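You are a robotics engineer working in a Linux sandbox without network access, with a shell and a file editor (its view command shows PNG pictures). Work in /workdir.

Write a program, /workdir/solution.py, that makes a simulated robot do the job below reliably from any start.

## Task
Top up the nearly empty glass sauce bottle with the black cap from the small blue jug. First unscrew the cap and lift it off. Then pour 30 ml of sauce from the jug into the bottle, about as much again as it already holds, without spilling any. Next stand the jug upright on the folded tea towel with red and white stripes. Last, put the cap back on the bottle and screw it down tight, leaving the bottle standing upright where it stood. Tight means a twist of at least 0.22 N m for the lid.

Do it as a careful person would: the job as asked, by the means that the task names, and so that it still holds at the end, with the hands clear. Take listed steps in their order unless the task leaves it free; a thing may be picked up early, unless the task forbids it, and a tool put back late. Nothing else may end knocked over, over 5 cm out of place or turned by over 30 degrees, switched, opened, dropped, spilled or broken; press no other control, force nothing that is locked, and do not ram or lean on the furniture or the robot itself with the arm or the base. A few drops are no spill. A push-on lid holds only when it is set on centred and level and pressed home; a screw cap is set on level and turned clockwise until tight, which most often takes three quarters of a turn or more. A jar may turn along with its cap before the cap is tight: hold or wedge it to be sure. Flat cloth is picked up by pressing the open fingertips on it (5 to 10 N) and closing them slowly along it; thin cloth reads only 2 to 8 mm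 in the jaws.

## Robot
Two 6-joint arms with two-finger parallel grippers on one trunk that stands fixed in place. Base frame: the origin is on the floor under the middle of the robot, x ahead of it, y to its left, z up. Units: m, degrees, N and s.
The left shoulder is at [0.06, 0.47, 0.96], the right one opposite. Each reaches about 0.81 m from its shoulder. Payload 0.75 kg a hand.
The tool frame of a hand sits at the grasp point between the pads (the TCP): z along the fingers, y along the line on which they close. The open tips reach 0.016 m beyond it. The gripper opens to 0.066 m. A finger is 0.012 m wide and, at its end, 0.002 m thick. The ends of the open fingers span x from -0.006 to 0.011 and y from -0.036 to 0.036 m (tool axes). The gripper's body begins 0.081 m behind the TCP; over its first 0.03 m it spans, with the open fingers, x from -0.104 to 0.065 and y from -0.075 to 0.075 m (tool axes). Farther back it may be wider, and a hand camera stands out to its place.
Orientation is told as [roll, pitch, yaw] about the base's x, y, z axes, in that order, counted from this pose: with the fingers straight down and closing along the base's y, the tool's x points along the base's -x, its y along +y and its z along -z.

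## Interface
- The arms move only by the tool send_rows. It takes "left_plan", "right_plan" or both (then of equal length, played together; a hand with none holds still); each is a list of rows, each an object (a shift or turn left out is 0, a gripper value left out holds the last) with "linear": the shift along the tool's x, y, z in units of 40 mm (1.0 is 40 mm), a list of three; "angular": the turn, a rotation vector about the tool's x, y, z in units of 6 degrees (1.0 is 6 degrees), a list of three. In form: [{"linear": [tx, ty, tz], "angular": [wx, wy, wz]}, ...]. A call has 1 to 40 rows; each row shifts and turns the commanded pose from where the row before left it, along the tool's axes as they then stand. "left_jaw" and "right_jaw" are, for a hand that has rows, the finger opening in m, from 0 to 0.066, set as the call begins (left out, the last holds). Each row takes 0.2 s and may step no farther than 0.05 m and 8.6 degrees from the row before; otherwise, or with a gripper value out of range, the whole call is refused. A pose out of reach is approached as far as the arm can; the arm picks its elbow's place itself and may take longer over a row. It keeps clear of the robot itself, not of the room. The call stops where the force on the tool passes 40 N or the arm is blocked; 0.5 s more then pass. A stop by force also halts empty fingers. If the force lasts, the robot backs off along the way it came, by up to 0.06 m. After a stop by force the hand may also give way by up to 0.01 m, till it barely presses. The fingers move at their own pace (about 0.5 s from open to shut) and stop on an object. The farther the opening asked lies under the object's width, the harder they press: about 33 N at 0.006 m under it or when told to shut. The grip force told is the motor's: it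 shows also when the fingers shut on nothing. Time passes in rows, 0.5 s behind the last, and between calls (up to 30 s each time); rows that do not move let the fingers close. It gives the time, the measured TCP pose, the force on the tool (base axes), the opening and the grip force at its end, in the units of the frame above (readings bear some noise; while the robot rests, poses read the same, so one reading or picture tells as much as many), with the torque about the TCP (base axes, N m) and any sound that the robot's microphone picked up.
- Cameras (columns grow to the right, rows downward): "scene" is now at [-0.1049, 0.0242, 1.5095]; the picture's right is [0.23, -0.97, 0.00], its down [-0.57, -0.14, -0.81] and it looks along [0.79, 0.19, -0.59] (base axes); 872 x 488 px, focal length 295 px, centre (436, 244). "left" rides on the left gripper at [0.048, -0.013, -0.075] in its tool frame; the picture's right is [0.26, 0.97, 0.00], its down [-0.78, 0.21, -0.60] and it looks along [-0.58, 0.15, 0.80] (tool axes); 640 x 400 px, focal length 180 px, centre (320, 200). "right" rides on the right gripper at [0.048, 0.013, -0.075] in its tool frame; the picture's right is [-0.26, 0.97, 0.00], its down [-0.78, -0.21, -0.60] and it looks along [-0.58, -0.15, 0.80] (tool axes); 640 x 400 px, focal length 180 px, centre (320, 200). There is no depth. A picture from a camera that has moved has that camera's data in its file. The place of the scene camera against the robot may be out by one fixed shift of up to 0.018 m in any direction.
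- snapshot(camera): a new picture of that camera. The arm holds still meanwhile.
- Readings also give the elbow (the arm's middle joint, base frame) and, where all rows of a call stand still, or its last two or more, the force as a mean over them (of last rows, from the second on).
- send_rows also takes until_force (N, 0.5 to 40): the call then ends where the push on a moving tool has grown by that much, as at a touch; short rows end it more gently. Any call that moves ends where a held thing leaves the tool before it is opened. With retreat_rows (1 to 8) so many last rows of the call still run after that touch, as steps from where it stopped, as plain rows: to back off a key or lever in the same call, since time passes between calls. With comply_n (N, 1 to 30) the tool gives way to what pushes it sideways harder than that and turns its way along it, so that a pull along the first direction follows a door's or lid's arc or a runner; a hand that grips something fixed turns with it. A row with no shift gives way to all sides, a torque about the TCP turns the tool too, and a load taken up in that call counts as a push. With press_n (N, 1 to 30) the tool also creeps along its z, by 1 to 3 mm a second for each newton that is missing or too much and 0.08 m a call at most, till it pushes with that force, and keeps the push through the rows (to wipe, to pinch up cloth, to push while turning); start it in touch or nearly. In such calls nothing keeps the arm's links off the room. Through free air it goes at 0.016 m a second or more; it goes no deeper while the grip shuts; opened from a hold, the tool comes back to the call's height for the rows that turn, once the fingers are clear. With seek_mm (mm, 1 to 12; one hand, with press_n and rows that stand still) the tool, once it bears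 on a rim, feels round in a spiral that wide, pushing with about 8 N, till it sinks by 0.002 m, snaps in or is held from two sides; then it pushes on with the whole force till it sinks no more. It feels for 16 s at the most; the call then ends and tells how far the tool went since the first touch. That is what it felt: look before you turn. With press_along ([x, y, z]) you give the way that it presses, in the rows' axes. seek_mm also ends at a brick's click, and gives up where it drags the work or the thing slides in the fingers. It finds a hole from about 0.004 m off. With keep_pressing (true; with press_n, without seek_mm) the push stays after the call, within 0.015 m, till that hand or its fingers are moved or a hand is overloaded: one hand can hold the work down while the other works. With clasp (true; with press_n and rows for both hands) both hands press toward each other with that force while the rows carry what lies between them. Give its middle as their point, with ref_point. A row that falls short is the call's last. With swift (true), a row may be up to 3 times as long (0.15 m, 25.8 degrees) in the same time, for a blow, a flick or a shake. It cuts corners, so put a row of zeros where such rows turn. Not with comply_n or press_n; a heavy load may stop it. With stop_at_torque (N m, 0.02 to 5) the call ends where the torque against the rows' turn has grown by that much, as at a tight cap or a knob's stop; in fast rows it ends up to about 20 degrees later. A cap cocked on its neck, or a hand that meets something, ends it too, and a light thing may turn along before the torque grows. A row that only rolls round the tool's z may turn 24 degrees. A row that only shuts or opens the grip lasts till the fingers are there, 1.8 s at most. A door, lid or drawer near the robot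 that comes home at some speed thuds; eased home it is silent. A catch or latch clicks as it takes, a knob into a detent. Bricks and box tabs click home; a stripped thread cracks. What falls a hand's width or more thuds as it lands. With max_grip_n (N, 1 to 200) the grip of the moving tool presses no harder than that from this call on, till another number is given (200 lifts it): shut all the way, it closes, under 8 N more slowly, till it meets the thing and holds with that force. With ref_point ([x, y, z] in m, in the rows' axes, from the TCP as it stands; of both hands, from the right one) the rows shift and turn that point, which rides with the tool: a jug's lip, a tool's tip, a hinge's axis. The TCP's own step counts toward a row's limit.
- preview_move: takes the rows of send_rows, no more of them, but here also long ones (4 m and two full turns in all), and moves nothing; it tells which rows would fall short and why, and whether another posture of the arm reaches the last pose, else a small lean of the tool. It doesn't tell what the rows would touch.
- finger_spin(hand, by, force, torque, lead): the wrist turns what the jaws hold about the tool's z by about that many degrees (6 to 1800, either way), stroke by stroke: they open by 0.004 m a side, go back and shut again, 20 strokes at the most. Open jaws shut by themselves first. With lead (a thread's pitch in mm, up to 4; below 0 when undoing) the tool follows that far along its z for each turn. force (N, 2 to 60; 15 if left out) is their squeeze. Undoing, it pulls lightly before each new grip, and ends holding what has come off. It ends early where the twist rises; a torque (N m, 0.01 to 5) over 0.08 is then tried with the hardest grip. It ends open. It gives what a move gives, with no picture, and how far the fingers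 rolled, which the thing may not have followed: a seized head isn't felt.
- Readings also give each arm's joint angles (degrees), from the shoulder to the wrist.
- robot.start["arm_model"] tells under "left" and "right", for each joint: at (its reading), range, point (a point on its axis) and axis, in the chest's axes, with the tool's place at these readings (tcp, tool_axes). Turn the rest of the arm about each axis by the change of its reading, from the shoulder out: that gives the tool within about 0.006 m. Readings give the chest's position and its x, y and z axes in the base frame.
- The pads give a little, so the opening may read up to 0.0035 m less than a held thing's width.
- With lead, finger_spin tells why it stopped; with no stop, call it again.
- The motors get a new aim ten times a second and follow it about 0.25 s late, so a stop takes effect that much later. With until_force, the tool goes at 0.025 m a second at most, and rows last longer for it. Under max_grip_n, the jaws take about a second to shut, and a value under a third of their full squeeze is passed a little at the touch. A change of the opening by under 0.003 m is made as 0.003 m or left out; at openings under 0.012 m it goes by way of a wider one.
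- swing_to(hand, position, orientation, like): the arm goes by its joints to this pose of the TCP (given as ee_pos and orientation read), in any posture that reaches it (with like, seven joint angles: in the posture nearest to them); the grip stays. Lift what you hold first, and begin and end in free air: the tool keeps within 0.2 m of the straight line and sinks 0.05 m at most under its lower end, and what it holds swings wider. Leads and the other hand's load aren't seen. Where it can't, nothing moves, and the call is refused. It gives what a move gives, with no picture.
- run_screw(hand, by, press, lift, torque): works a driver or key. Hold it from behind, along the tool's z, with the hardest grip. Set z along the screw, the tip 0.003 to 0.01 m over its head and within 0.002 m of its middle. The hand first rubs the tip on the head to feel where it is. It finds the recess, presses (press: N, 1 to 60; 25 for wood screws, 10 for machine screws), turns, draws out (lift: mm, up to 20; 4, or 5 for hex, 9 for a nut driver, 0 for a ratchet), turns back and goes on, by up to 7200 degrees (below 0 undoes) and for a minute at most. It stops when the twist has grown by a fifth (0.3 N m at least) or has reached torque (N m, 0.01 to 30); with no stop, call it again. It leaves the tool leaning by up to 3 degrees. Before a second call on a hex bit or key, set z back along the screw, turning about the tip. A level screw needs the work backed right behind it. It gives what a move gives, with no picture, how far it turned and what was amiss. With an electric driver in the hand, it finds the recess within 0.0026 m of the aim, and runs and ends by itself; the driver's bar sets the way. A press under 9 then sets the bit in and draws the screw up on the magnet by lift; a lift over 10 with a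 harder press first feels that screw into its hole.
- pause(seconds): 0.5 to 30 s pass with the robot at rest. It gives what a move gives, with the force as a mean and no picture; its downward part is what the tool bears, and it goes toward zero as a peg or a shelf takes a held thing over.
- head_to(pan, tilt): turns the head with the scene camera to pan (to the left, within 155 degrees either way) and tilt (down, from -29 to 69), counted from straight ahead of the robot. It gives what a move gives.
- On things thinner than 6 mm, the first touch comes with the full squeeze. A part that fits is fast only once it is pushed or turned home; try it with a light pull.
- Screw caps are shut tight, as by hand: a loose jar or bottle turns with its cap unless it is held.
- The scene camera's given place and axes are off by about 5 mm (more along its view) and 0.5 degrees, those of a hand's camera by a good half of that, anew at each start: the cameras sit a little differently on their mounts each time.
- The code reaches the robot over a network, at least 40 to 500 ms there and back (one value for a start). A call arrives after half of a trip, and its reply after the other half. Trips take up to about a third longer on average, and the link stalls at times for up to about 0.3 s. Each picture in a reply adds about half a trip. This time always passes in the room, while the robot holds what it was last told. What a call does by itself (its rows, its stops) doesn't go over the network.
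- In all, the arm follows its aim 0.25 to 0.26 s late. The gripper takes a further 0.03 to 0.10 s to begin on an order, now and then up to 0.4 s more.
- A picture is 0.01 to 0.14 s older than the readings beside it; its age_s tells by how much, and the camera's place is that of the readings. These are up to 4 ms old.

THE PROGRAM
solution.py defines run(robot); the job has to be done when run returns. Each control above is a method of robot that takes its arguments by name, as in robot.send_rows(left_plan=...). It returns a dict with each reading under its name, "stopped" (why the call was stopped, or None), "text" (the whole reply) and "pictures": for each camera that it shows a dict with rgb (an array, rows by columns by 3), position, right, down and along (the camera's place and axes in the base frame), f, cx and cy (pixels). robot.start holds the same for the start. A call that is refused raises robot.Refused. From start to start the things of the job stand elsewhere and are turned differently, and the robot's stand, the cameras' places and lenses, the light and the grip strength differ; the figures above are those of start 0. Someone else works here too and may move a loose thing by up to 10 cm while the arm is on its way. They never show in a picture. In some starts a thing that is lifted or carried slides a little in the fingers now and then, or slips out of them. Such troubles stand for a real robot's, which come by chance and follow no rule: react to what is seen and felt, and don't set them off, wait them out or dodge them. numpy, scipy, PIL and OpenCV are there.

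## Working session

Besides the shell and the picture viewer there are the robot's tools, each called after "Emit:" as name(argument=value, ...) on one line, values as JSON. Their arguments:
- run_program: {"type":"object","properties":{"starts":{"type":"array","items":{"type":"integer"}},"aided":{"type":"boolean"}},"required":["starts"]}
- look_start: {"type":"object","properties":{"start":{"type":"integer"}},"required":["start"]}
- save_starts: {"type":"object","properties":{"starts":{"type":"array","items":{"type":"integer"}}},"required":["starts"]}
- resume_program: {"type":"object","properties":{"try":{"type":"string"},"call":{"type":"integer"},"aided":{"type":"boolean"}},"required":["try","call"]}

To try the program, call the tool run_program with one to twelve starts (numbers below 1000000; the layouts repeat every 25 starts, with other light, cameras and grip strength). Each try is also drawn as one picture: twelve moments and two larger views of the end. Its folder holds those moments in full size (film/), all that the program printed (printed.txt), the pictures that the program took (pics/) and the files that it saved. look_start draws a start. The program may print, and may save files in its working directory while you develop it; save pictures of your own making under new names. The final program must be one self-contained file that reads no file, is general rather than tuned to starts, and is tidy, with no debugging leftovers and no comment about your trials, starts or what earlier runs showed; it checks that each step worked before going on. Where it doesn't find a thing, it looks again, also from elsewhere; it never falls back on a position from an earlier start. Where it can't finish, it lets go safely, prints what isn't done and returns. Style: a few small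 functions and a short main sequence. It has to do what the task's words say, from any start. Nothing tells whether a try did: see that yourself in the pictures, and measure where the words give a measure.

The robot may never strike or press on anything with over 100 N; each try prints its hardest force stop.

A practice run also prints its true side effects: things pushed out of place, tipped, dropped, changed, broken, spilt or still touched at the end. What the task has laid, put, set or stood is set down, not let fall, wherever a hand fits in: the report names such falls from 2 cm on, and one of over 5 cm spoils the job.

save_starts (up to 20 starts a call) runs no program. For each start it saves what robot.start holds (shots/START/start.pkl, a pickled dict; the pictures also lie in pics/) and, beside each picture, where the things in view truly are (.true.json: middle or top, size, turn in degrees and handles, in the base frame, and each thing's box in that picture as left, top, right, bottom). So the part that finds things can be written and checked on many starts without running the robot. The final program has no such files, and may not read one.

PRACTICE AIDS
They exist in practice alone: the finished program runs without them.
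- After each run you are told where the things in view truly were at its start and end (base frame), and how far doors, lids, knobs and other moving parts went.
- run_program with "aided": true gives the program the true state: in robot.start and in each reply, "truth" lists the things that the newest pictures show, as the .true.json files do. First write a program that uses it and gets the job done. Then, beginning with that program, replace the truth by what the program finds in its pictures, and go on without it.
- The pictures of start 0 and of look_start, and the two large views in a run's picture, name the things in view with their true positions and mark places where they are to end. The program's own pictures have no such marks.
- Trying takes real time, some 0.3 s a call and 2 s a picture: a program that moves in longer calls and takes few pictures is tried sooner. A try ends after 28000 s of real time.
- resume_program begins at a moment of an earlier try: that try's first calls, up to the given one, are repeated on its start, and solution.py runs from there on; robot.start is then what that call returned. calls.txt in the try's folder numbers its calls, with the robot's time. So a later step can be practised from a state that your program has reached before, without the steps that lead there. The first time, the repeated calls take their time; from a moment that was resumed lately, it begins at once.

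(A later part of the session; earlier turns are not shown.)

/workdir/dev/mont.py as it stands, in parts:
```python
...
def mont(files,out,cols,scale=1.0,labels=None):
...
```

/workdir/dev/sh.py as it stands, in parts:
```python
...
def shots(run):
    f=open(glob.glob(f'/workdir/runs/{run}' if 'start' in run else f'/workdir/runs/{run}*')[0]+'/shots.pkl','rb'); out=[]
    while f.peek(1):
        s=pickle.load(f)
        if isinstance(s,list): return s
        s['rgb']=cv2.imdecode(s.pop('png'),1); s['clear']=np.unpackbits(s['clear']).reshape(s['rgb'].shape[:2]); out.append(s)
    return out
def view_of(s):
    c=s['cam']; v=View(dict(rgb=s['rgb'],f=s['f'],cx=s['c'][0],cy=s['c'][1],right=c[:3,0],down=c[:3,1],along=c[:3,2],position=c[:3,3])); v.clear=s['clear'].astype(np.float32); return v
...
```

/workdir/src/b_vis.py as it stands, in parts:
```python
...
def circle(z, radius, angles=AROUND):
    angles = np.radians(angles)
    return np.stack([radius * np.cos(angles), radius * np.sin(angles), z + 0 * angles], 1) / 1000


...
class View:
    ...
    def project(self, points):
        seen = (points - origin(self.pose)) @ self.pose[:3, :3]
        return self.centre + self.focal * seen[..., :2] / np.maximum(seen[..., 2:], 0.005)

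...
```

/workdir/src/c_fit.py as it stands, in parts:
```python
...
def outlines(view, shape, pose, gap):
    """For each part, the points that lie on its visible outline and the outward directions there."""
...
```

```bash
cd /workdir; cat src/c_fit.py | sed -n 110,206p; cat dev/sh.py; cat dev/s2.py; cat dev/s4.py
```

```text
    return step


def edge_rates(view, points, normals, pivot):
    """How fast points cross their edges for each way of nudging them."""
    pixels = view.project(points)
    ways = [1e-4 * axis for axis in np.eye(3)] + [np.cross(axis, points - pivot) * np.radians(1e-4) for axis in np.eye(3)]
    return np.stack([((view.project(points + way) - pixels) * normals).sum(1) * 1e4 for way in ways], 1)


def fit(views, shape, pose, prior, spread, widths=(4, 3, 2, 2)):
    """Pull a shape onto the pictures' edges; also gives how much of its outlines was met, 0.15 by chance."""
    for width in widths:
        pivot = middle_of(shape, pose)
        seen = [(edge_rates(view, points, normals, pivot), *nearest_edges(view, view.project(points), normals, width, part.colour),
                 part.weight, sample(view.clear, view.project(points)[None]).sum())
                for view in views for part, points, normals in outlines(view, shape, pose, 1.5) if len(points)]
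        if not seen:
            return pose, 0.0
        rates, gaps, clarities, weights, _ = zip(*seen)
        drift = np.r_[pivot - middle_of(shape, prior), spin(pose @ inv(prior))]
        step = settle(np.vstack(rates), np.hstack(gaps), np.hstack([*map(np.multiply, clarities, weights)]), drift, spread, width)
        pose = nudge(pose, step[:3], step[3:], pivot)
    met = [(clarity @ np.exp(-(gap - rate @ step) ** 2) + 2.4) / (shown + 20) for rate, gap, clarity, _, shown in seen]
    return pose, np.exp(np.average(np.log(np.add(met, 0.03)), weights=weights))


def best(fits):
    return max(fits, key=lambda found: found[1])


def locate(view, shape, prior, loose, tilt, twist):
    """Find a shape that lies within about so many metres and degrees of the prior."""
    spread, rng, found = [loose] * 3 + [tilt, tilt, max(tilt, twist)], np.random.default_rng(0), [(prior, 0)]
    for scale in (1, 0.4, 0.25)[:2 + (loose > 0.015)]:
        guesses, count = [], int(12 + scale * min(4000 * loose + 10 * tilt + twist, 280))
        for (a, b, c, d), (pose, _) in zip(rng.uniform(-scale, scale, (count, 4)), cycle(found[:3])):
            middle = middle_of(shape, pose)
            sight = middle - origin(view.pose)
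            guesses.append(nudge(pose @ turn(z=twist * a), sight / norm(sight) * loose * b, vector(c, d, 0) * tilt, middle))
        guesses = sweep(view, shape, guesses, int(np.clip(1.3 * scale * loose * view.focal / norm(sight), 6, 90)))
        found += [fit([view], shape, guess, prior, spread) for guess in guesses[:3 + count // 25]]
        found.sort(key=lambda entry: -entry[1])
    return found[0]


def find_eye(view, tool, opening):
    """Where a hand's camera truly sits, from where its own fingers appear."""
    counts = np.maximum(5, norm(FINGER_EDGES[:, 3:] - FINGER_EDGES[:, :3], axis=1) / 0.0025).astype(int)
    ends = np.repeat(FINGER_EDGES + np.tile([0, (opening - 0.066) / 2, 0], 2), counts, 0)
    shares = np.hstack([(np.arange(count) + 0.5) / count for count in counts])[:, None]
    points, ahead = (np.vstack([line, line * [1, -1, 1]]) for line in (
        ends[:, :3] + (shares + extra) * (ends[:, 3:] - ends[:, :3]) for extra in (0, 0.01)))
    along = view.project(apply(tool, ahead)) - view.project(apply(tool, points))
    normals = along[:, ::-1] * [1, -1] / norm(along, axis=1)[:, None]
    offsets = np.array(list(product(np.arange(-0.01, 0.0101, 0.001), repeat=3)))
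    layers = octant(normals)
    score = sum(sample(view.slopes[k], view.project(apply(tool, points[layers == k]) + offsets[:, None])).sum(1) for k in set(layers))
    moved, eye = at(offsets[score.argmax()]), origin(view.pose)
    for width in (5, 3, 2, 2):
        seen = apply(moved @ tool, points)
        gaps, clarity = nearest_edges(view, view.project(seen), normals, width)
        drift = np.r_[apply(moved, eye) - eye, spin(moved)]
        step = settle(edge_rates(view, seen, normals, eye), gaps, clarity, drift, [0.02] * 3 + [1.0] * 3, width)
        moved = nudge(moved, step[:3], step[3:], eye)
    return inv(moved) @ view.pose


def register(view, first):
    """Give a picture the camera and the tone of an earlier one, told from the bottle's foot; gives how they still differ."""
    points = np.vstack([circle(z, np.interp(z, [84, 134], [27, 15]), AROUND[::2]) for z in range(56, 156, 2)])
    pixels = first.project(points)
    old, slide = sample(first.soft, pixels[None]), (view.project(points) - pixels).mean(0)
    for step in (1, 0.25):
        slides = slide + step * np.array(list(product(range(-4, 5), repeat=2)))
        new = sample(view.soft, pixels + slides[:, None])
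        gains = np.median((old + 1) / (new + 1), 1, keepdims=True)
        misses = norm((new + 1) * gains - old - 1, axis=2)
        k = misses.mean(1).argmin()
        slide = slides[k]
    view.pose, view.centre, view.soft = first.pose, first.centre + slide, (view.soft + 1) * gains[k] - 1
    return np.median(misses[k])


def gauge(view, first, label, start, noise):
    """Up to which level the bottle's far wall, seen past the label, has changed since the sauce stood at the start."""
    levels, facing, sights = np.arange(start - 2.5, 70, 0.25), bearing(origin(first.pose)), np.linspace(-60, 60, 41)
    arc = facing + 180 + sights[np.abs(wrap(facing - label - sights)) > 82]
    if len(arc) < 8:
        raise Trouble('the label hides the sauce')
    wall = np.array([circle(level + 2.5, 21.5, arc) for level in levels])
    new = sample(view.soft, view.project(wall))
    old = np.array([sample(first.soft, first.project(wall) + slide) for slide in product((-0.5, 0, 0.5), repeat=2)])
    change = norm(new - np.clip(new, old.min(0), old.max(0)), axis=2)
    rough = levels[np.cumsum(ramp(change / noise, 1.5, 3).mean(1) - 0.4).argmax()]
    fall = gaussian_filter1d(norm(new - old[4], axis=2).mean(1), 2, order=1, mode='nearest')
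    return max(levels[np.argmin(fall * (np.abs(levels - rough + 1) < 2.6))], start)
from S import *
import sys
def shots(run):
    f=open(glob.glob(f'/workdir/runs/{run}' if 'start' in run else f'/workdir/runs/{run}*')[0]+'/shots.pkl','rb'); out=[]
    while f.peek(1):
        s=pickle.load(f)
        if isinstance(s,list): return s
        s['rgb']=cv2.imdecode(s.pop('png'),1); s['clear']=np.unpackbits(s['clear']).reshape(s['rgb'].shape[:2]); out.append(s)
    return out
def view_of(s):
    c=s['cam']; v=View(dict(rgb=s['rgb'],f=s['f'],cx=s['c'][0],cy=s['c'][1],right=c[:3,0],down=c[:3,1],along=c[:3,2],position=c[:3,3])); v.clear=s['clear'].astype(np.float32); return v
if __name__=='__main__':
    S_=shots(sys.argv[1]); idx=eval(sys.argv[2]) if len(sys.argv)>2 else range(len(S_)); cols=int(sys.argv[3]) if len(sys.argv)>3 else 5; pad=int(sys.argv[4]) if len(sys.argv)>4 else 15
    mont([overlay(view_of(S_[i]),[(S_[i]['shape'],S_[i]['T'])],flip=True,size=(1500//cols,1500//cols*3//4),pad=pad) for i in idx],'/tmp/a.png',cols,labels=[f"{i} {S_[i]['tag']} {S_[i]['q']:.2f}" for i in idx])
from sh import *
ims=[];labs=[]
for run,idx in eval(sys.argv[1]):
    S_=shots(run)
    for i in idx:
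        s=S_[i]; v=view_of(s); ims+= [overlay(v,[(s['shape'],s['T'])],size=(300,330),pad=12,flip=True)]; labs.append(f"{run[-2:]} {i} {s['q']:.2f}")
mont(ims,'/tmp/a.png',5,labels=labs)
from sh import *
import time
out=[]
for r in ('034_start20','034_start39','034_start1','034_start2','034_start4','034_start11','034_start13'):
    S_=shots(r); lvl=None; row=[]
    for i,s in enumerate(S_):
        if s['tag']=='gauge': lvl=s['q']
        if lvl and s['tag'] in('rest_jug','screw_on') and len(s['shape'])==5 and s['shape'][0][1]=='black' and lean(s['T'])<12:
            v=view_of(s); sh=bottle_shape(lvl,capped=False)
            if s['rgb'].shape[0]>450:
                if any(x[0]=='S' for x in row): continue
                T,q=search(v,sh,origin(s['T']))
            else: T,q=locate(v,sh,s['guess'],*s['args'])
            face=abs(bearing(apply(inv(T),origin(v.pose))))
            row.append(f"{'S' if s['rgb'].shape[0]>450 else 'h'}{i}:{face:.0f} {s['q']:.2f}>{q:.2f}{(1000*(middle_of(sh,T)-middle_of(sh,s['T']))).round().astype(int)}".replace('  ',' '))
            out.append((r,i,T,q,lvl))
            if len(row)>4: break
    print(r[9:],*row,sep=' | ',flush=True)
pickle.dump(out,open('/tmp/s4.pkl','wb'))
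```

```bash
cd /workdir; for s in 103 106 107 109 112 115 116 119 121 123 124; do echo "--- $s"; grep gauge runs/035_start$s/log.txt | awk '{printf "%s/%s ", $6, $12}'; echo; grep -h "plan pour" runs/035_start$s/log.txt | tail -1; done; ls runs/035_start122
```

```text
--- 103
36.0/0.0 38.0/0.0 40.0/0.0 42.0/0.0 44.0/0.0 46.0/0.0 48.0/0.0 50.0/0.0 52.0/0.0 54.0/0.0 56.0/8.3 57.3/12.8 58.4/20.8 59.0/22.6 59.6/25.7 45.6/27.9 
plan pour [90, 60, 0, 25] 0.36
--- 106
36.0/0.0 38.0/0.0 40.0/0.0 42.0/0.0 44.0/0.0 46.0/0.0 48.0/0.0 50.0/0.0 52.0/0.0 54.0/0.0 56.0/0.0 58.0/0.0 60.0/0.0 62.0/6.0 63.5/7.2 64.7/17.0 65.3/21.9 65.9/23.8 66.5/29.8 52.5/31.0 
plan pour [105, 60, 0, 5] 0.41
--- 107
36.0/0.0 38.0/0.0 40.0/0.0 42.0/0.0 44.0/0.0 46.0/0.0 48.0/0.0 50.0/0.0 52.0/1.1 54.0/6.8 55.5/9.4 56.7/12.8 57.7/15.5 58.7/17.7 59.5/26.4 45.5/27.6 
plan pour [105, 90, 1, 38] 0.53
--- 109
36.0/0.0 38.0/0.0 40.0/0.0 42.0/0.0 44.0/0.0 46.0/0.0 48.0/0.0 50.0/6.0 51.5/10.9 52.7/10.9 53.6/16.2 54.5/24.2 55.1/27.9 41.1/29.4 
plan pour [90, 60, 0, 5] 0.42
--- 112
36.0/0.0 38.0/0.0 40.0/0.0 42.0/0.0 44.0/0.0 46.0/4.9 47.7/7.9 49.2/11.3 50.5/15.1 51.4/17.0 52.2/24.2 52.8/26.4 38.8/28.7 
plan pour [105, 105, 1, 38] 0.27
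--- 115
36.0/0.0 38.0/0.0 40.0/0.0 42.0/0.0 44.0/0.0 46.0/0.0 48.0/1.5 50.0/3.0 52.0/6.4 53.7/11.7 54.8/16.6 55.5/12.1 56.1/25.7 42.1/27.2 
plan pour [105, 90, 1, 38] 0.6
--- 116
36.0/0.0 38.0/0.0 40.0/0.0 42.0/0.0 44.0/0.0 46.0/0.0 48.0/0.0 50.0/0.0 52.0/0.0 54.0/4.5 55.7/9.8 57.0/15.1 57.8/18.5 58.4/23.8 59.0/25.7 45.0/27.2 
plan pour [105, 105, 1, 38] 0.42
--- 119
36.0/0.0 38.0/0.0 40.0/0.0 42.0/0.0 44.0/0.0 46.0/0.0 48.0/0.0 50.0/1.9 52.0/6.0 53.7/14.0 54.5/13.2 55.1/23.8 55.7/25.3 41.7/26.4 51.7/26.4 52.3/26.4 52.9/26.4 53.5/26.8 54.1/27.2 54.7/28.7 40.7/29.1 
plan pour [75, 90, 0, 5] 0.3
--- 121
36.0/0.0 38.0/0.0 40.0/0.0 42.0/0.0 44.0/0.0 46.0/0.0 48.0/0.0 50.0/0.0 52.0/0.0 54.0/0.0 56.0/0.0 58.0/0.0 60.0/7.9 61.3/13.2 62.3/18.5 62.9/24.9 48.9/25.7 58.9/25.7 59.5/27.9 45.5/26.0 55.5/26.0 56.1/26.0 56.7/26.0 57.3/26.0 57.9/26.0 58.5/26.0 59.1/26.0 59.7/26.0 60.3/28.7 46.3/26.8 
plan pour [90, 105, 0, 38] 0.18
--- 123
36.0/0.0 38.0/0.0 40.0/0.0 42.0/0.0 44.0/0.0 46.0/0.0 48.0/0.0 50.0/0.0 52.0/0.0 54.0/0.0 56.0/0.4 58.0/0.0 60.0/7.2 61.4/12.1 62.5/17.7 63.1/23.8 63.7/27.2 49.7/31.7 
plan pour [105, 90, 1, 38] 0.56
--- 124
36.0/0.0 38.0/0.0 40.0/0.0 42.0/0.0 44.0/0.0 46.0/0.0 48.0/0.0 50.0/0.0 52.0/0.0 54.0/0.0 56.0/1.1 58.0/5.3 59.7/10.2 61.0/17.4 61.6/23.0 62.2/26.0 48.2/27.6 
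plan pour [105, 90, 1, 25] 0.46
calls.txt
film
film.png
log.txt
pics
printed.txt
shots.pkl
solution.py
states.pkl
times.txt
trace.pkl
```

```bash
cd /workdir/dev; export OMP_NUM_THREADS=1; cat > g1.py <<'E'
from sh import *
run=sys.argv[1]; idx=eval(sys.argv[2]); S_=shots(run); ims=[]
for i in idx:
    s=S_[i]; v=view_of(s)
    px=v.project(np.array([[0,0,0.0],[0,0,0.2]]))
    c=px.mean(0); h=max(abs(px[0]-px[1]).max()*0.8,50)
    im=s['rgb']; x0,y0=int(c[0]-h*0.7),int(c[1]-h)
    pad=cv2.copyMakeBorder(im,300,300,300,300,cv2.BORDER_CONSTANT)
    cr=pad[y0+300:y0+300+int(2*h),x0+300:x0+300+int(1.4*h)]
    ims.append(cv2.resize(cr,(350,500),interpolation=cv2.INTER_CUBIC)[::-1,::-1].copy())
mont(ims,'/tmp/a.png',4,labels=[f"{i} {S_[i]['tag']}" for i in idx])
E
python3 g1.py 035_start122 "[47,59,60,61,62,64,74,103]"; cat ../runs/035_start122/printed.txt | tail
```

```text
Trying to pour 30 ml into the bottle: the jug gives no more sauce.
Trying to pour 30 ml into the bottle: the jug has slid in the fingers.
Trying to pour 30 ml into the bottle: the jug has slid in the fingers.
Trying to pour 30 ml into the bottle: the left hand does not see its thing where it should be.
Not done: pour 30 ml into the bottle; stand the jug on the towel; put the cap back on and screw it tight; stand the bottle where it stood
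calls 468 clock 963.3 real 10393 {'snapshot': 848.7, 'send_rows': 8592.9, 'pause': 664.9} cpu 264 MB 240 09:53:31Traceback (most recent call last):
  File "/workdir/dev/g1.py", line 11, in <module>
    mont(ims,'/tmp/a.png',4,labels=[f"{i} {S_[i]['tag']}" for i in idx])
    ~~~~^^^^^^^^^^^^^^^^^^^^^^^^^^^^^^^^^^^^^^^^^^^^^^^^^^^^^^^^^^^^^^^^
  File "/workdir/dev/mont.py", line 5, in mont
    ims=[i.resize((int(i.width*scale),int(i.height*scale)),Image.LANCZOS) for i in ims]
                       ^^^^^^^
AttributeError: 'numpy.ndarray' object has no attribute 'width'
```

View /tmp/a.png

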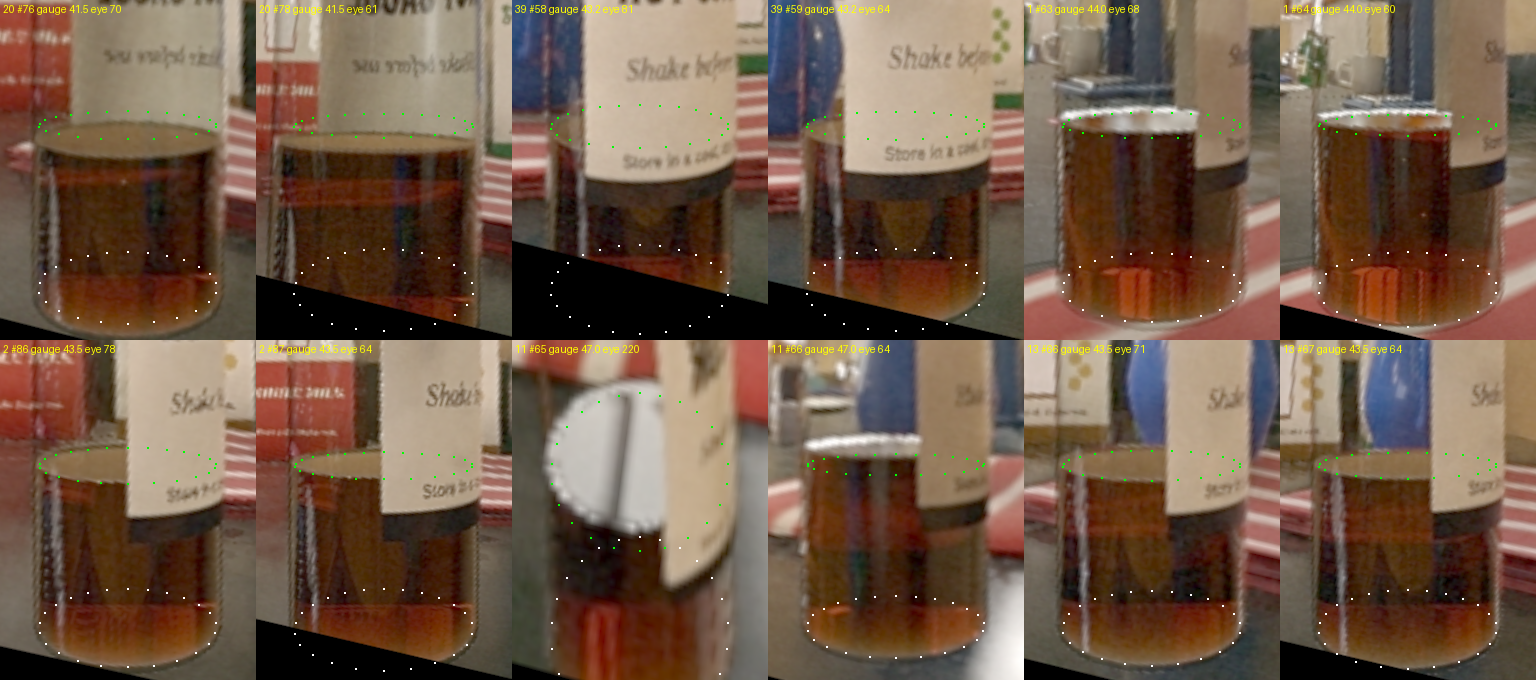

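```bash
cd /workdir/dev; export OMP_NUM_THREADS=1; sed -i 's/ims.append(cv2.resize(cr,(350,500),interpolation=cv2.INTER_CUBIC)\[::-1,::-1\].copy())/ims.append(Image.fromarray(cv2.resize(cr,(350,500),interpolation=cv2.INTER_CUBIC)[::-1,::-1].copy()))/; s/^from sh import \*/from sh import *\nfrom PIL import Image/' g1.py; python3 g1.py 035_start122 "[47,59,60,61,62,64,74,103]"
```

```text
(no output)
```

View /tmp/a.png

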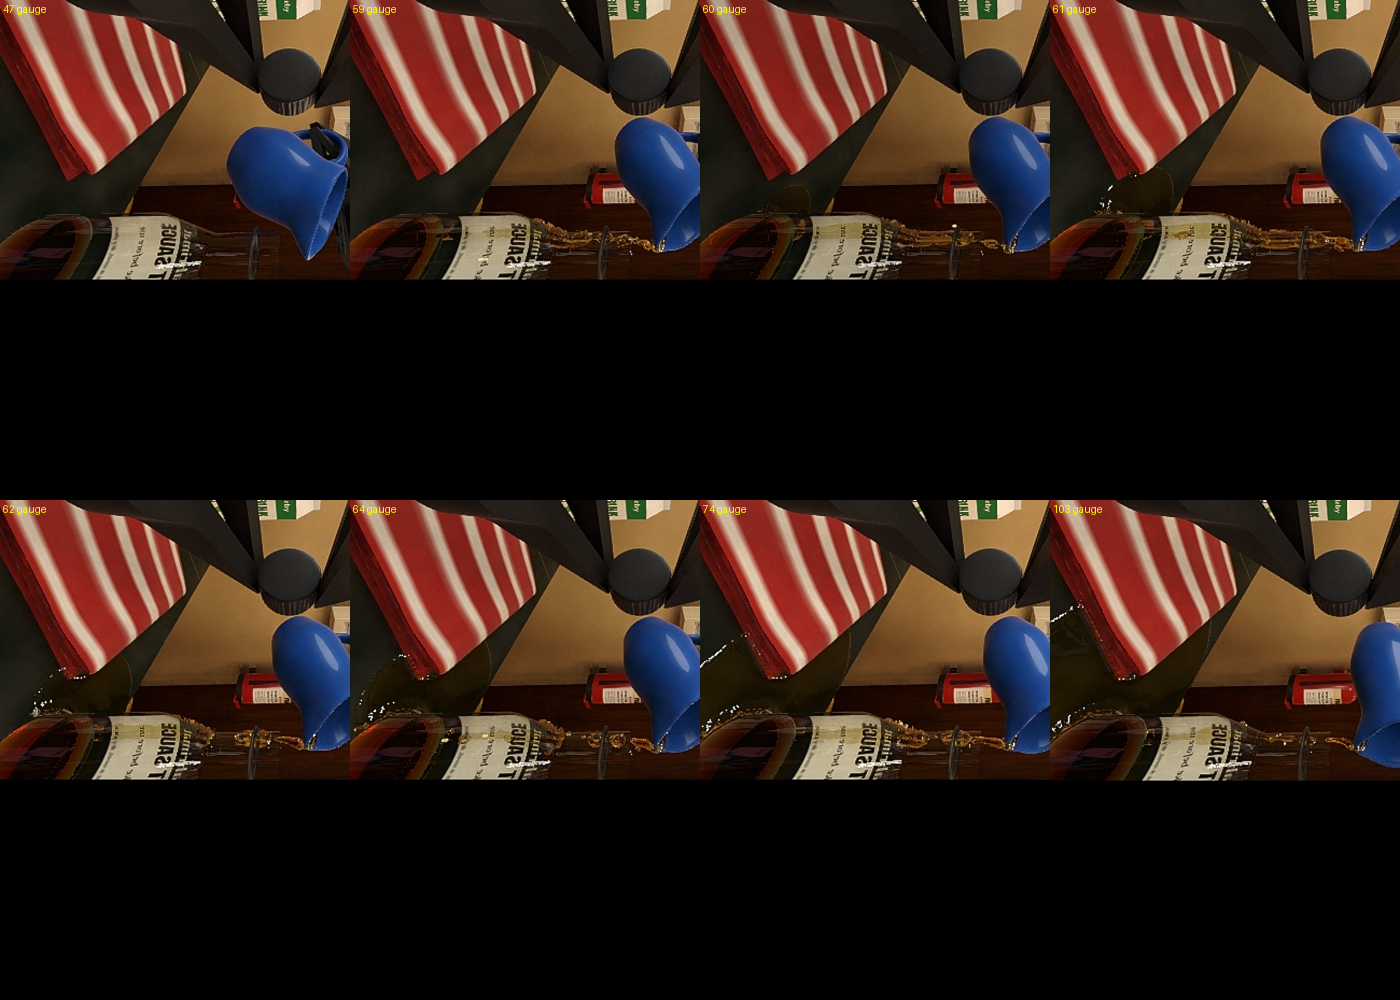

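```bash
cd /workdir/dev; export OMP_NUM_THREADS=1; cat > g2.py <<'E'
from sh import *
from PIL import Image
ims=[];labs=[]
for run,idx in eval(sys.argv[1]):
    S_=shots(run)
    for i in idx:
        s=S_[i]; v=view_of(s); im=s['rgb'].copy()
        for part,pts,n in outlines(v,s['shape'],s['T'],1.5):
            for p in v.project(pts)[::2]:
                cv2.circle(im,(int(p[0]),int(p[1])),0,(0,255,0),-1)
        ims.append(Image.fromarray(im)); labs.append(f"{run[-3:]} {i} {s['q']:.2f}")
mont(ims,'/tmp/a.png',int(sys.argv[2]) if len(sys.argv)>2 else 3,labels=labs)
E
python3 g2.py "(('035_start122',[33,35,38,41,44,46]),)"; sed -n '/^def plan_pour/,/^def plan_rest/p' ../src/f_plan.py; grep -n "LOOKOUT\|def lookout" -A6 ../src/f_plan.py | head -80
```

```text
def plan_pour(survey, eye, bottle, side):
    """The spout's heading, and the left tool's lookouts."""
    table = rate_pours(survey, eye, upright(bottle)[None])[0, int(side < 0)]
    table = joint(table, unlabelled(bearing(bottle[:3, 0]))[:, None, None, None])
    azimuth, aside, flip, dip = choose('pour', table, AZIMUTHS, ASIDES, FLIPS, DIPS)
    return azimuth - side * aside, lookouts(eye, side, azimuth, flip, dip)


def stand_options(survey, eye, grip):
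    """Where to stand the open bottle, from which heading and for which side of the jug's grip, with the margins."""
    places, rests = np.concatenate(spots(survey, 0.035)), spots(survey, 0.05)[1][::3]

    def margins(place, heading):
        yield from taking(survey, RIGHT, place, body_grip(heading), BOTTLE_GIRTH)
        yield np.maximum(footing(survey.ground, place), np.minimum(footing(survey.cloth, place), 0.3))
        swept = around(place, body_grip(heading), BOTTLE_GIRTH)
        yield np.max([0 * heading] + [apart(swept, [(origin(rest), 0.045, 0.12)]) for rest in rests], 0) / 0.05

    labels = unlabelled(HEADINGS[:, None] - bearing(grip[:3, 2]))
    pours = joint(rate_pours(survey, eye, places).max((3, 4, 5))[:, None], labels[:, None]).max(3)
    table = joint(rate(margins, places, HEADINGS)[..., None], pours)
    return shortlist('stand the bottle', table, places, HEADINGS, SIDES, count=600)


def rate_stands(stands, jugs, sides):
    """The margins of these options with the jug standing by, each out of the way of the hand that comes for the other."""
    places, headings, needs, own = stands
    tools = jugs @ handle_grip(sides)
    for_jug, for_bottle = around(jugs, handle_grip(sides), JUG_GIRTH), around(places, body_grip(headings), BOTTLE_GIRTH)

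    def margins(j, k):
        near = np.min([norm(origin(places[k] - poses[j])[:, :2], axis=1) for poses in (jugs, tools)], 0)
        yield np.where(sides[j] == needs[k], (near - 0.075) / 0.05, 0)
        yield own[k]
        yield (apart(for_jug[j], [(origin(places[k]), 0.024, 0.17)]) - 0.005) / 0.05
        yield apart(for_bottle[k], jug_posts(jugs[j])) / 0.05

    return rate(margins, range(len(jugs)), range(len(places)))


def plan_stand(survey, eye, grip, jug, side):
    """Where the right hand stands the open bottle, and from which heading."""
    stands = stand_options(survey, eye, grip)
    k, = choose('stand the bottle', rate_stands(stands, jug[None], side[None])[0], range(len(stands[0])))
    return stands[0][k], stands[1][k]


def plan_jug_move(survey, eye, grip, start):
    """How the left hand takes the jug, and where it stands it for the right hand, leaving room for the bottle."""
    def picking(heading, dip):
        yield from taking(survey, LEFT, start, collar_grip(heading, dip), JUG_GIRTH, 0.165)
        yield (abs(wrap(2 * heading + 180)) / 2 - 35) / 25
        yield (dip - 25) / 17

    def retaking(place, yaw, side):
        yield from taking(survey, RIGHT, place @ turn(z=yaw), handle_grip(side), JUG_GIRTH, elbow=BENT)
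        yield footing(survey.ground, place)

    def placing(j, k):
        yield from taking(survey, LEFT, jugs[j], grips[k], JUG_GIRTH, 0.165)
        yield ease(LEFT, raised(LEFT, start @ grips[k], 0.07), raised(LEFT, jugs[j] @ grips[k], 0.07))
        yield joint(picked[k], retaken[j])

    ways, places = (range(0, 360, 10), (45, 38, 31)), spots(survey, 0.04)[0]
    *ways, picked = shortlist('take the jug', rate(picking, *ways), *ways, count=30)
    places, yaws, sides, retaken = shortlist('move the jug', rate(retaking, places, YAWS, SIDES), places, YAWS, SIDES)
    grips, jugs = collar_grip(*ways), places @ turn(z=yaws)
    table = rate(placing, range(len(jugs)), range(len(grips)))
    fair, placed = shortlist('move the jug', table.max(1), range(len(jugs)), count=250)
    stood = rate_stands(stand_options(survey, eye, grip), jugs[fair], sides[fair]).max(1)
    j, = choose('move the jug', joint(placed, stood), fair)
    return grips[table[j].argmax()], jugs[j]


def plan_height(survey, grip, start, end):
    """How high the left hand carries the jug: low, unless something stands in the way."""
    tools = [raised(LEFT, jug @ grip, 0.065) for jug in (start, end)]
    tools = [tools[0], *(folded(LEFT, tool, BENT) for tool in tools), tools[1]]
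    way = np.concatenate([blend(*pair, np.linspace(0, 1, 12)) for pair in zip(tools, tools[1:])]) @ inv(grip)
    return 0.065 if survey.gap(apply(way, np.vstack(JUG_BODY[:2] + JUG_HANDLE[-5:]))).min() > 0.025 else 0.165


def plan_rest(survey, grip, swept):
61:def lookouts(eye, side, azimuth, flip, dip):
62-    """A low and a high pose of the left tool against the bottle's foot, to see bottle and jug past the cap."""
63-    askance = turn(x=np.where((side > 0) == flip, -38, -26)) @ inv(eye)
64-    return [turn(z=azimuth) @ shift(out, 0, up) @ pointing(180, dip + more, 180 * flip) @ askance
65-            for out, up, more in ((0.18, 0.165 + dip / 1000, 0), (0.14, 0.295, 22))]
66-
67-Traceback (most recent call last):
  File "/workdir/dev/g2.py", line 8, in <module>
    for part,pts,n in outlines(v,s['shape'],s['T'],1.5):
                      ~~~~~~~~^^^^^^^^^^^^^^^^^^^^^^^^^
  File "/workdir/src/c_fit.py", line 34, in outlines
    for part in sorted(shape, key=lambda part: from_behind and part.colour in ('pale', 'dark')):
                ~~~~~~^^^^^^^^^^^^^^^^^^^^^^^^^^^^^^^^^^^^^^^^^^^^^^^^^^^^^^^^^^^^^^^^^^^^^^^^^
  File "/workdir/src/c_fit.py", line 34, in <lambda>
    for part in sorted(shape, key=lambda part: from_behind and part.colour in ('pale', 'dark')):
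                                                               ^^^^^^^^^^^
AttributeError: 'tuple' object has no attribute 'colour'
```

View /tmp/a.png

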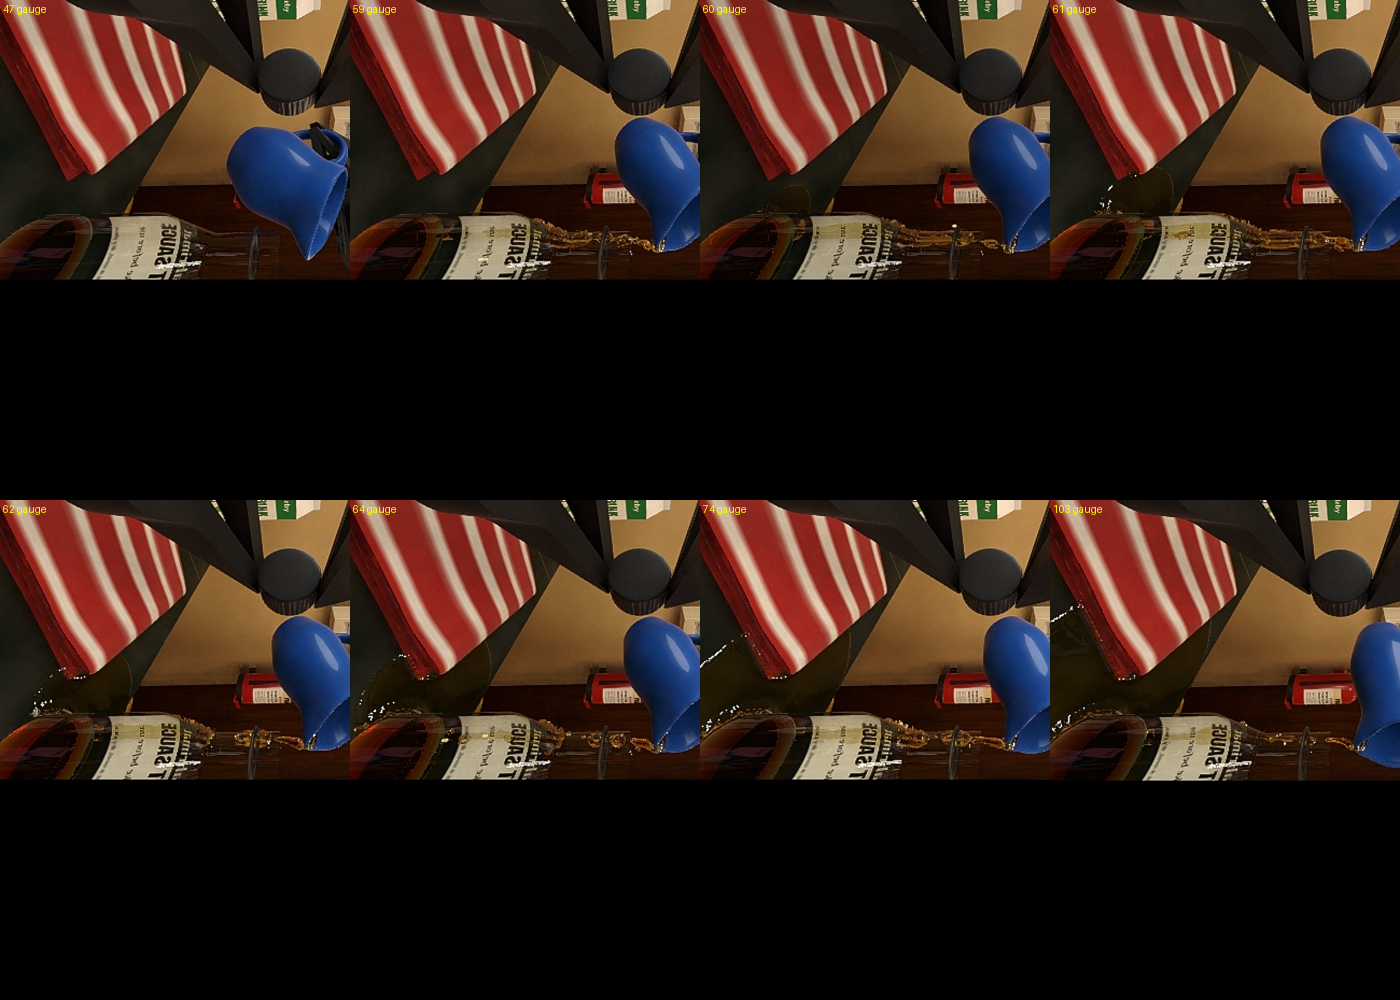

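```bash
cd /workdir; cat src/f_plan.py | sed -n 1,317p
```

```text
# ---------------------------------------------------------------- grips and plans

LIP, MOUTH = np.array([0.0385, 0, 0.1]), 0.168
APPROACH = (20, 0.052, 0.012), (30, 0.007, 0.008)
STATION, ASIDE, WAITING = shift(0.3, 0.06, 1.05), shift(0.36, -0.36, 1.14), shift(0.27, 0.27, 1.21) @ turn(y=180)
TILTED = shift(0.3, 0.04, 1.05) @ turn(z=120) @ turn(y=30) @ turn(z=-120)
HAND = np.vstack([box((-26, 27), range(-75, 76, 30), (-81, -111)), box((40, 62), (-25, 25), (-72, -92)),
                  box((-110, -65), (-21, 21), (-88, -135)), box((-35, 35), (-35, 35), (-150, -195, -240)),
                  box((-20, 20), (-50, 50), [-45])])
ARM = box((-30, 30), (-30, 30), (-50, -100, -150, -200))
BOTTLE_GIRTH, JUG_GIRTH = circle(25, 24, AROUND[::6]), np.vstack([circle(30, 37, AROUND[::6]), box([-55, -72], [0], [40, 80])])
YAWS, SIDES, HEADINGS, AZIMUTHS = np.arange(-180, 180, 15), np.array([1, -1]), np.arange(20, 121, 10), np.arange(30, 211, 15)
ASIDES, FLIPS, DIPS = np.arange(60, 121, 15), np.array([0, 1]), np.array([5, 25, 38])


def neck_grip(heading, dip):
    return shift(z=0.14) @ pointing(heading, dip) @ shift(-0.003, 0, -0.008)


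def body_grip(heading):
    return shift(z=0.075) @ pointing(heading, 14) @ shift(-0.003)


def cap_grip(roll):
    return shift(z=0.171) @ pointing(-60, 90, roll) @ shift(-0.001, 0, 0.0005)


def collar_grip(heading, dip):
    return shift(z=0.083) @ pointing(heading, dip) @ shift(-0.003, 0, -0.004)


def handle_grip(side):
    """One finger through the jug's handle, from its right (1) or its left (-1)."""
    (point,), (along,) = handle_line([0.7])
    return at(point) @ turn(y=-bearing(along[::2])) @ turn(x=-90 * side) @ turn(y=30) @ shift(-0.003, 0, -0.001)


def pouring(heading, tilt, rise=0.0, back=0.0):
    """The jug's pose against the bottle's foot. The stream hangs a little behind the lip."""
    height = MOUTH + 0.015 + 0.0007 * np.maximum(45 - tilt, 0) + rise
    return turn(z=heading) @ shift(0.0045 - back, 0, height) @ turn(y=tilt) @ at(-LIP)


def ready(bottle, heading, grip):
    """The right tool's pose before and after the pour, the jug clear above the bottle."""
    return inward(RIGHT, bottle @ pouring(heading, -6, 0.095, 0.035) @ grip, 0.06)


def parked(grip):
    """The right tool's pose that keeps what it holds out of the head's view of the counter."""
    return ASIDE @ turn(z=50 - bearing(grip[..., :3, 2])) @ grip


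def outlook(side, tool):
    """The pose from which a hand first looks at what it is to take."""
    straight = bearing(origin(tool) - root(side))
    heading = straight + np.clip(wrap(bearing(tool[..., :3, 2]) - straight), -30, 30)
    return shift(*split(origin(tool))[:2], COUNTER + 0.09) @ pointing(heading, 40) @ shift(z=-0.17)


def lookouts(eye, side, azimuth, flip, dip):
    """A low and a high pose of the left tool against the bottle's foot, to see bottle and jug past the cap."""
    askance = turn(x=np.where((side > 0) == flip, -38, -26)) @ inv(eye)
    return [turn(z=azimuth) @ shift(out, 0, up) @ pointing(180, dip + more, 180 * flip) @ askance
            for out, up, more in ((0.18, 0.165 + dip / 1000, 0), (0.14, 0.295, 22))]


def bottle_posts(bottle):
    return [(origin(bottle), 0.025, 0.11), (origin(bottle), 0.016, 0.17)]


def jug_posts(jug):
    return [(origin(jug), 0.039, 0.12), (apply(jug, np.array([-0.055, 0, 0])), 0.02, 0.11)]


def apart(points, posts):
    """How far each cloud of points stays from round things that stand on the counter."""
    ways = [(points - place[..., None, :], radius, height) for place, radius, height in posts]
    return np.min([np.hypot(np.maximum(norm(way[..., :2], axis=-1) - radius, 0), np.maximum(way[..., 2] - height, 0)).min(-1)
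                   for way, radius, height in ways], 0)


def coming(side, tool):
    """Points of a hand as it comes up to a pose, and of the forearm there."""
    way = blend(outlook(side, tool), tool @ shift(z=-0.085), np.array([0.5, 0.75, 1]))
    bend, roll = split(inverse(side, tool))[4:]
    forearm = apply(tool @ shift(z=-WRIST) @ turn(z=side * roll) @ turn(y=-bend), ARM)
    return np.concatenate([forearm, *(apply(pose, HAND) for pose in (*way, tool @ shift(z=-0.04), tool))], -2)


def rising(side, thing, grip, body):
    """Points of a thing as a hand lifts it."""
    return np.concatenate([apply(raised(side, thing @ grip, rise) @ inv(grip), body) for rise in (0, 0.035, 0.075, 0.11)], -2)


def around(thing, grip, body):
    """Points of the right hand as it comes for a thing, and of the thing as it is lifted."""
    return np.concatenate([coming(RIGHT, thing @ grip), rising(RIGHT, thing, grip, body)], -2)


def ease(side, *tools, elbow=46):
    """The margin of the joints on the way through these poses. A margin of 1 is ample, one of 0 too tight."""
    tools = np.broadcast_arrays(*tools)
    ways = [blend(start, end, np.array([0.25, 0.5, 0.75, 1])) for start, end in zip(tools, tools[1:])]
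    return (leeway(inverse(side, np.concatenate([tools[:1], *ways])), elbow) + 4) / 13


def taking(survey, side, thing, grip, body, rise=0.22, elbow=46):
    """The margins for a hand to come up to a thing and lift it, and for the right hand to carry it aside."""
    tool = thing @ grip
    yield 4 * ease(side, tool)
    yield (inverse(side, tool)[..., ELBOW] + 4 - elbow) / 15
    yield 0.03 + survey.gap(coming(side, tool) + [0, 0, 0.012]) / 0.05
    yield 0.1 + survey.gap(rising(side, thing, grip, body)) / 0.035
    yield ease(side, tool @ shift(z=-0.085), tool, raised(side, tool, rise), *[parked(grip)] * (side == RIGHT))


def joint(*margins):
    """One margin for several, a little under the least of them."""
    return sum(np.maximum(margin, 1e-4) ** -3 for margin in margins) ** (-1 / 3) - 1e-3


def rate(margins, *choices):
    """The joint margin for each combination of the choices; the first of the margins sorts out the hopeless."""
    table = np.ones([len(choice) for choice in choices])
    for count in (1, None):
        hopeful = np.argwhere(table > 0)
        for first in range(0, len(hopeful), 500):
            picks = tuple(hopeful[first:first + 500].T)
            table[picks] = joint(*islice(margins(*(np.asarray(choice)[k] for choice, k in zip(choices, picks))), count))
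    return table


def shortlist(what, table, *choices, count=None):
    """The combinations that leave room, the roomiest first, and their margins."""
    order = np.argsort(-table, None)[:(table > 0).sum()][:count]
    if not len(order):
        raise Trouble('no room to ' + what)
    return [np.asarray(choice)[k] for choice, k in zip(choices, np.unravel_index(order, table.shape))] + [table.ravel()[order]]


def choose(what, table, *choices):
    return [options[0] for options in shortlist(what, table, *choices)[:-1]]


def plan(what, margins, *choices):
    return choose(what, rate(margins, *choices), *choices)


def spots(survey, least):
    """Poses that lie so deep inside the bare counter, and those inside the towel."""
    places, ground, cloth = (layer[:100:4, :180:4] for layer in (GRID, survey.ground, survey.cloth))
    return at(places[ground > least]), at(places[cloth > least] + [0, 0, TOWEL])


def footing(depth, spot):
    return (depth[cells(origin(spot))] - 0.029) / 0.035


def plan_bottle_pick(survey, bottle):
    def margins(heading, dip):
        yield from taking(survey, LEFT, upright(bottle), neck_grip(heading, dip), BOTTLE_GIRTH, 0.135)
        yield 1.5 - abs(dip - 30) / 20

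    return plan('take the bottle', margins, range(-110, 41, 10), (30, 22, 38))


def plan_body_pick(survey, bottle):
    def margins(heading):
        return taking(survey, RIGHT, upright(bottle), body_grip(heading), BOTTLE_GIRTH)

    return plan('take the open bottle', margins, range(0, 131, 10))[0]


def plan_handle(survey, jug, elbow=46):
    def margins(side):
        return taking(survey, RIGHT, jug, handle_grip(side), JUG_GIRTH, elbow=elbow)

    return plan("take the jug's handle", margins, SIDES)[0]


def rate_pours(survey, eye, places):
    """The margin of a pour by the bottle's place, the grip's side and the left hand's azimuth, aside, flip and dip."""
    def pourer(place, side, azimuth, aside):
        heading, grip = azimuth - side * aside, handle_grip(side)
        tools = [place @ pouring(heading, *stage) @ grip for stage in (*APPROACH, [72])]
        yield 4 * ease(RIGHT, tools[1], elbow=63)
        yield ease(RIGHT, parked(grip), ready(place, heading, grip), *tools, elbow=63)
        yield survey.gap(apply(tools[1], HAND)) / 0.05
        yield 3.5 * np.sin(np.radians(aside)) - 2.4

    def watcher(place, side, azimuth, flip, dip):
        low, high = (place @ tool for tool in lookouts(eye, side, azimuth, flip, dip))
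        yield 4 * ease(LEFT, low)
        yield ease(LEFT, low, high)
        yield survey.gap(apply(low, HAND)) / 0.05 + 0.1
        yield np.where((side > 0) & (flip > 0), 1.5, 0.65 - dip / 150)

    def between(side, aside, flip, dip):
        lefts = np.concatenate([apply(tool, np.vstack([HAND, box((-15, 15), (-15, 15), [20])]))
                                for tool in lookouts(eye, side, side * aside, flip, dip)], 1)
        rights = np.concatenate([apply(pouring(0, *stage) @ frame, points) for stage in (*APPROACH, [72]) for frame, points in (
            (handle_grip(side), HAND), (shift(0 * side), np.vstack(JUG_BODY[1::2])))], 1)
        yield np.array([cdist(*pair).min() for pair in zip(lefts, rights)]) / 0.04 - 0.3
        yield np.where((side > 0) == flip, 2, (125 - aside) / 30)

    return joint(rate(pourer, places, SIDES, AZIMUTHS, ASIDES)[..., None, None],
                 rate(watcher, places, SIDES, AZIMUTHS, FLIPS, DIPS)[:, :, :, None],
                 rate(between, SIDES, ASIDES, FLIPS, DIPS)[:, None])


def unlabelled(label):
    """For each azimuth, the margin of seeing the sauce beside a label that faces this way."""
    return (np.abs(wrap(AZIMUTHS - label)) - 55) / 70


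def plan_pour(survey, eye, bottle, side):
    """The spout's heading, and the left tool's lookouts."""
    table = rate_pours(survey, eye, upright(bottle)[None])[0, int(side < 0)]
    table = joint(table, unlabelled(bearing(bottle[:3, 0]))[:, None, None, None])
    azimuth, aside, flip, dip = choose('pour', table, AZIMUTHS, ASIDES, FLIPS, DIPS)
    return azimuth - side * aside, lookouts(eye, side, azimuth, flip, dip)


def stand_options(survey, eye, grip):
    """Where to stand the open bottle, from which heading and for which side of the jug's grip, with the margins."""
    places, rests = np.concatenate(spots(survey, 0.035)), spots(survey, 0.05)[1][::3]

    def margins(place, heading):
        yield from taking(survey, RIGHT, place, body_grip(heading), BOTTLE_GIRTH)
        yield np.maximum(footing(survey.ground, place), np.minimum(footing(survey.cloth, place), 0.3))
        swept = around(place, body_grip(heading), BOTTLE_GIRTH)
        yield np.max([0 * heading] + [apart(swept, [(origin(rest), 0.045, 0.12)]) for rest in rests], 0) / 0.05

    labels = unlabelled(HEADINGS[:, None] - bearing(grip[:3, 2]))
    pours = joint(rate_pours(survey, eye, places).max((3, 4, 5))[:, None], labels[:, None]).max(3)
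    table = joint(rate(margins, places, HEADINGS)[..., None], pours)
    return shortlist('stand the bottle', table, places, HEADINGS, SIDES, count=600)


def rate_stands(stands, jugs, sides):
    """The margins of these options with the jug standing by, each out of the way of the hand that comes for the other."""
    places, headings, needs, own = stands
    tools = jugs @ handle_grip(sides)
    for_jug, for_bottle = around(jugs, handle_grip(sides), JUG_GIRTH), around(places, body_grip(headings), BOTTLE_GIRTH)

    def margins(j, k):
        near = np.min([norm(origin(places[k] - poses[j])[:, :2], axis=1) for poses in (jugs, tools)], 0)
        yield np.where(sides[j] == needs[k], (near - 0.075) / 0.05, 0)
        yield own[k]
        yield (apart(for_jug[j], [(origin(places[k]), 0.024, 0.17)]) - 0.005) / 0.05
        yield apart(for_bottle[k], jug_posts(jugs[j])) / 0.05

    return rate(margins, range(len(jugs)), range(len(places)))


def plan_stand(survey, eye, grip, jug, side):
    """Where the right hand stands the open bottle, and from which heading."""
    stands = stand_options(survey, eye, grip)
    k, = choose('stand the bottle', rate_stands(stands, jug[None], side[None])[0], range(len(stands[0])))
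    return stands[0][k], stands[1][k]


def plan_jug_move(survey, eye, grip, start):
    """How the left hand takes the jug, and where it stands it for the right hand, leaving room for the bottle."""
    def picking(heading, dip):
        yield from taking(survey, LEFT, start, collar_grip(heading, dip), JUG_GIRTH, 0.165)
        yield (abs(wrap(2 * heading + 180)) / 2 - 35) / 25
        yield (dip - 25) / 17

    def retaking(place, yaw, side):
        yield from taking(survey, RIGHT, place @ turn(z=yaw), handle_grip(side), JUG_GIRTH, elbow=BENT)
        yield footing(survey.ground, place)

    def placing(j, k):
        yield from taking(survey, LEFT, jugs[j], grips[k], JUG_GIRTH, 0.165)
        yield ease(LEFT, raised(LEFT, start @ grips[k], 0.07), raised(LEFT, jugs[j] @ grips[k], 0.07))
        yield joint(picked[k], retaken[j])

    ways, places = (range(0, 360, 10), (45, 38, 31)), spots(survey, 0.04)[0]
    *ways, picked = shortlist('take the jug', rate(picking, *ways), *ways, count=30)
    places, yaws, sides, retaken = shortlist('move the jug', rate(retaking, places, YAWS, SIDES), places, YAWS, SIDES)
    grips, jugs = collar_grip(*ways), places @ turn(z=yaws)
    table = rate(placing, range(len(jugs)), range(len(grips)))
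    fair, placed = shortlist('move the jug', table.max(1), range(len(jugs)), count=250)
    stood = rate_stands(stand_options(survey, eye, grip), jugs[fair], sides[fair]).max(1)
    j, = choose('move the jug', joint(placed, stood), fair)
    return grips[table[j].argmax()], jugs[j]


def plan_height(survey, grip, start, end):
    """How high the left hand carries the jug: low, unless something stands in the way."""
    tools = [raised(LEFT, jug @ grip, 0.065) for jug in (start, end)]
    tools = [tools[0], *(folded(LEFT, tool, BENT) for tool in tools), tools[1]]
    way = np.concatenate([blend(*pair, np.linspace(0, 1, 12)) for pair in zip(tools, tools[1:])]) @ inv(grip)
    return 0.065 if survey.gap(apply(way, np.vstack(JUG_BODY[:2] + JUG_HANDLE[-5:]))).min() > 0.025 else 0.165


def plan_rest(survey, grip, swept):
    """The jug's pose on the towel, away from the points of the hand that will come for the bottle."""
    def margins(place, yaw):
        yield from taking(survey, RIGHT, place @ turn(z=yaw), grip, JUG_GIRTH, elbow=BENT)
        yield footing(survey.cloth, place)
        yield apart(swept, jug_posts(place @ turn(z=yaw))) / 0.05

    place, yaw = plan('stand the jug on the towel', margins, spots(survey, 0.045)[1], YAWS)
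    return place @ turn(z=yaw)


def plan_anywhere(survey, side, grip):
    """A pose on the bare counter for what a hand holds."""
    def margins(place, yaw):
        yield from taking(survey, side, place @ turn(z=yaw), grip, JUG_GIRTH, elbow=BENT)
        yield footing(survey.ground, place)

    place, yaw = plan('put a thing down', margins, spots(survey, 0.04)[0], YAWS)
    return place @ turn(z=yaw)
```

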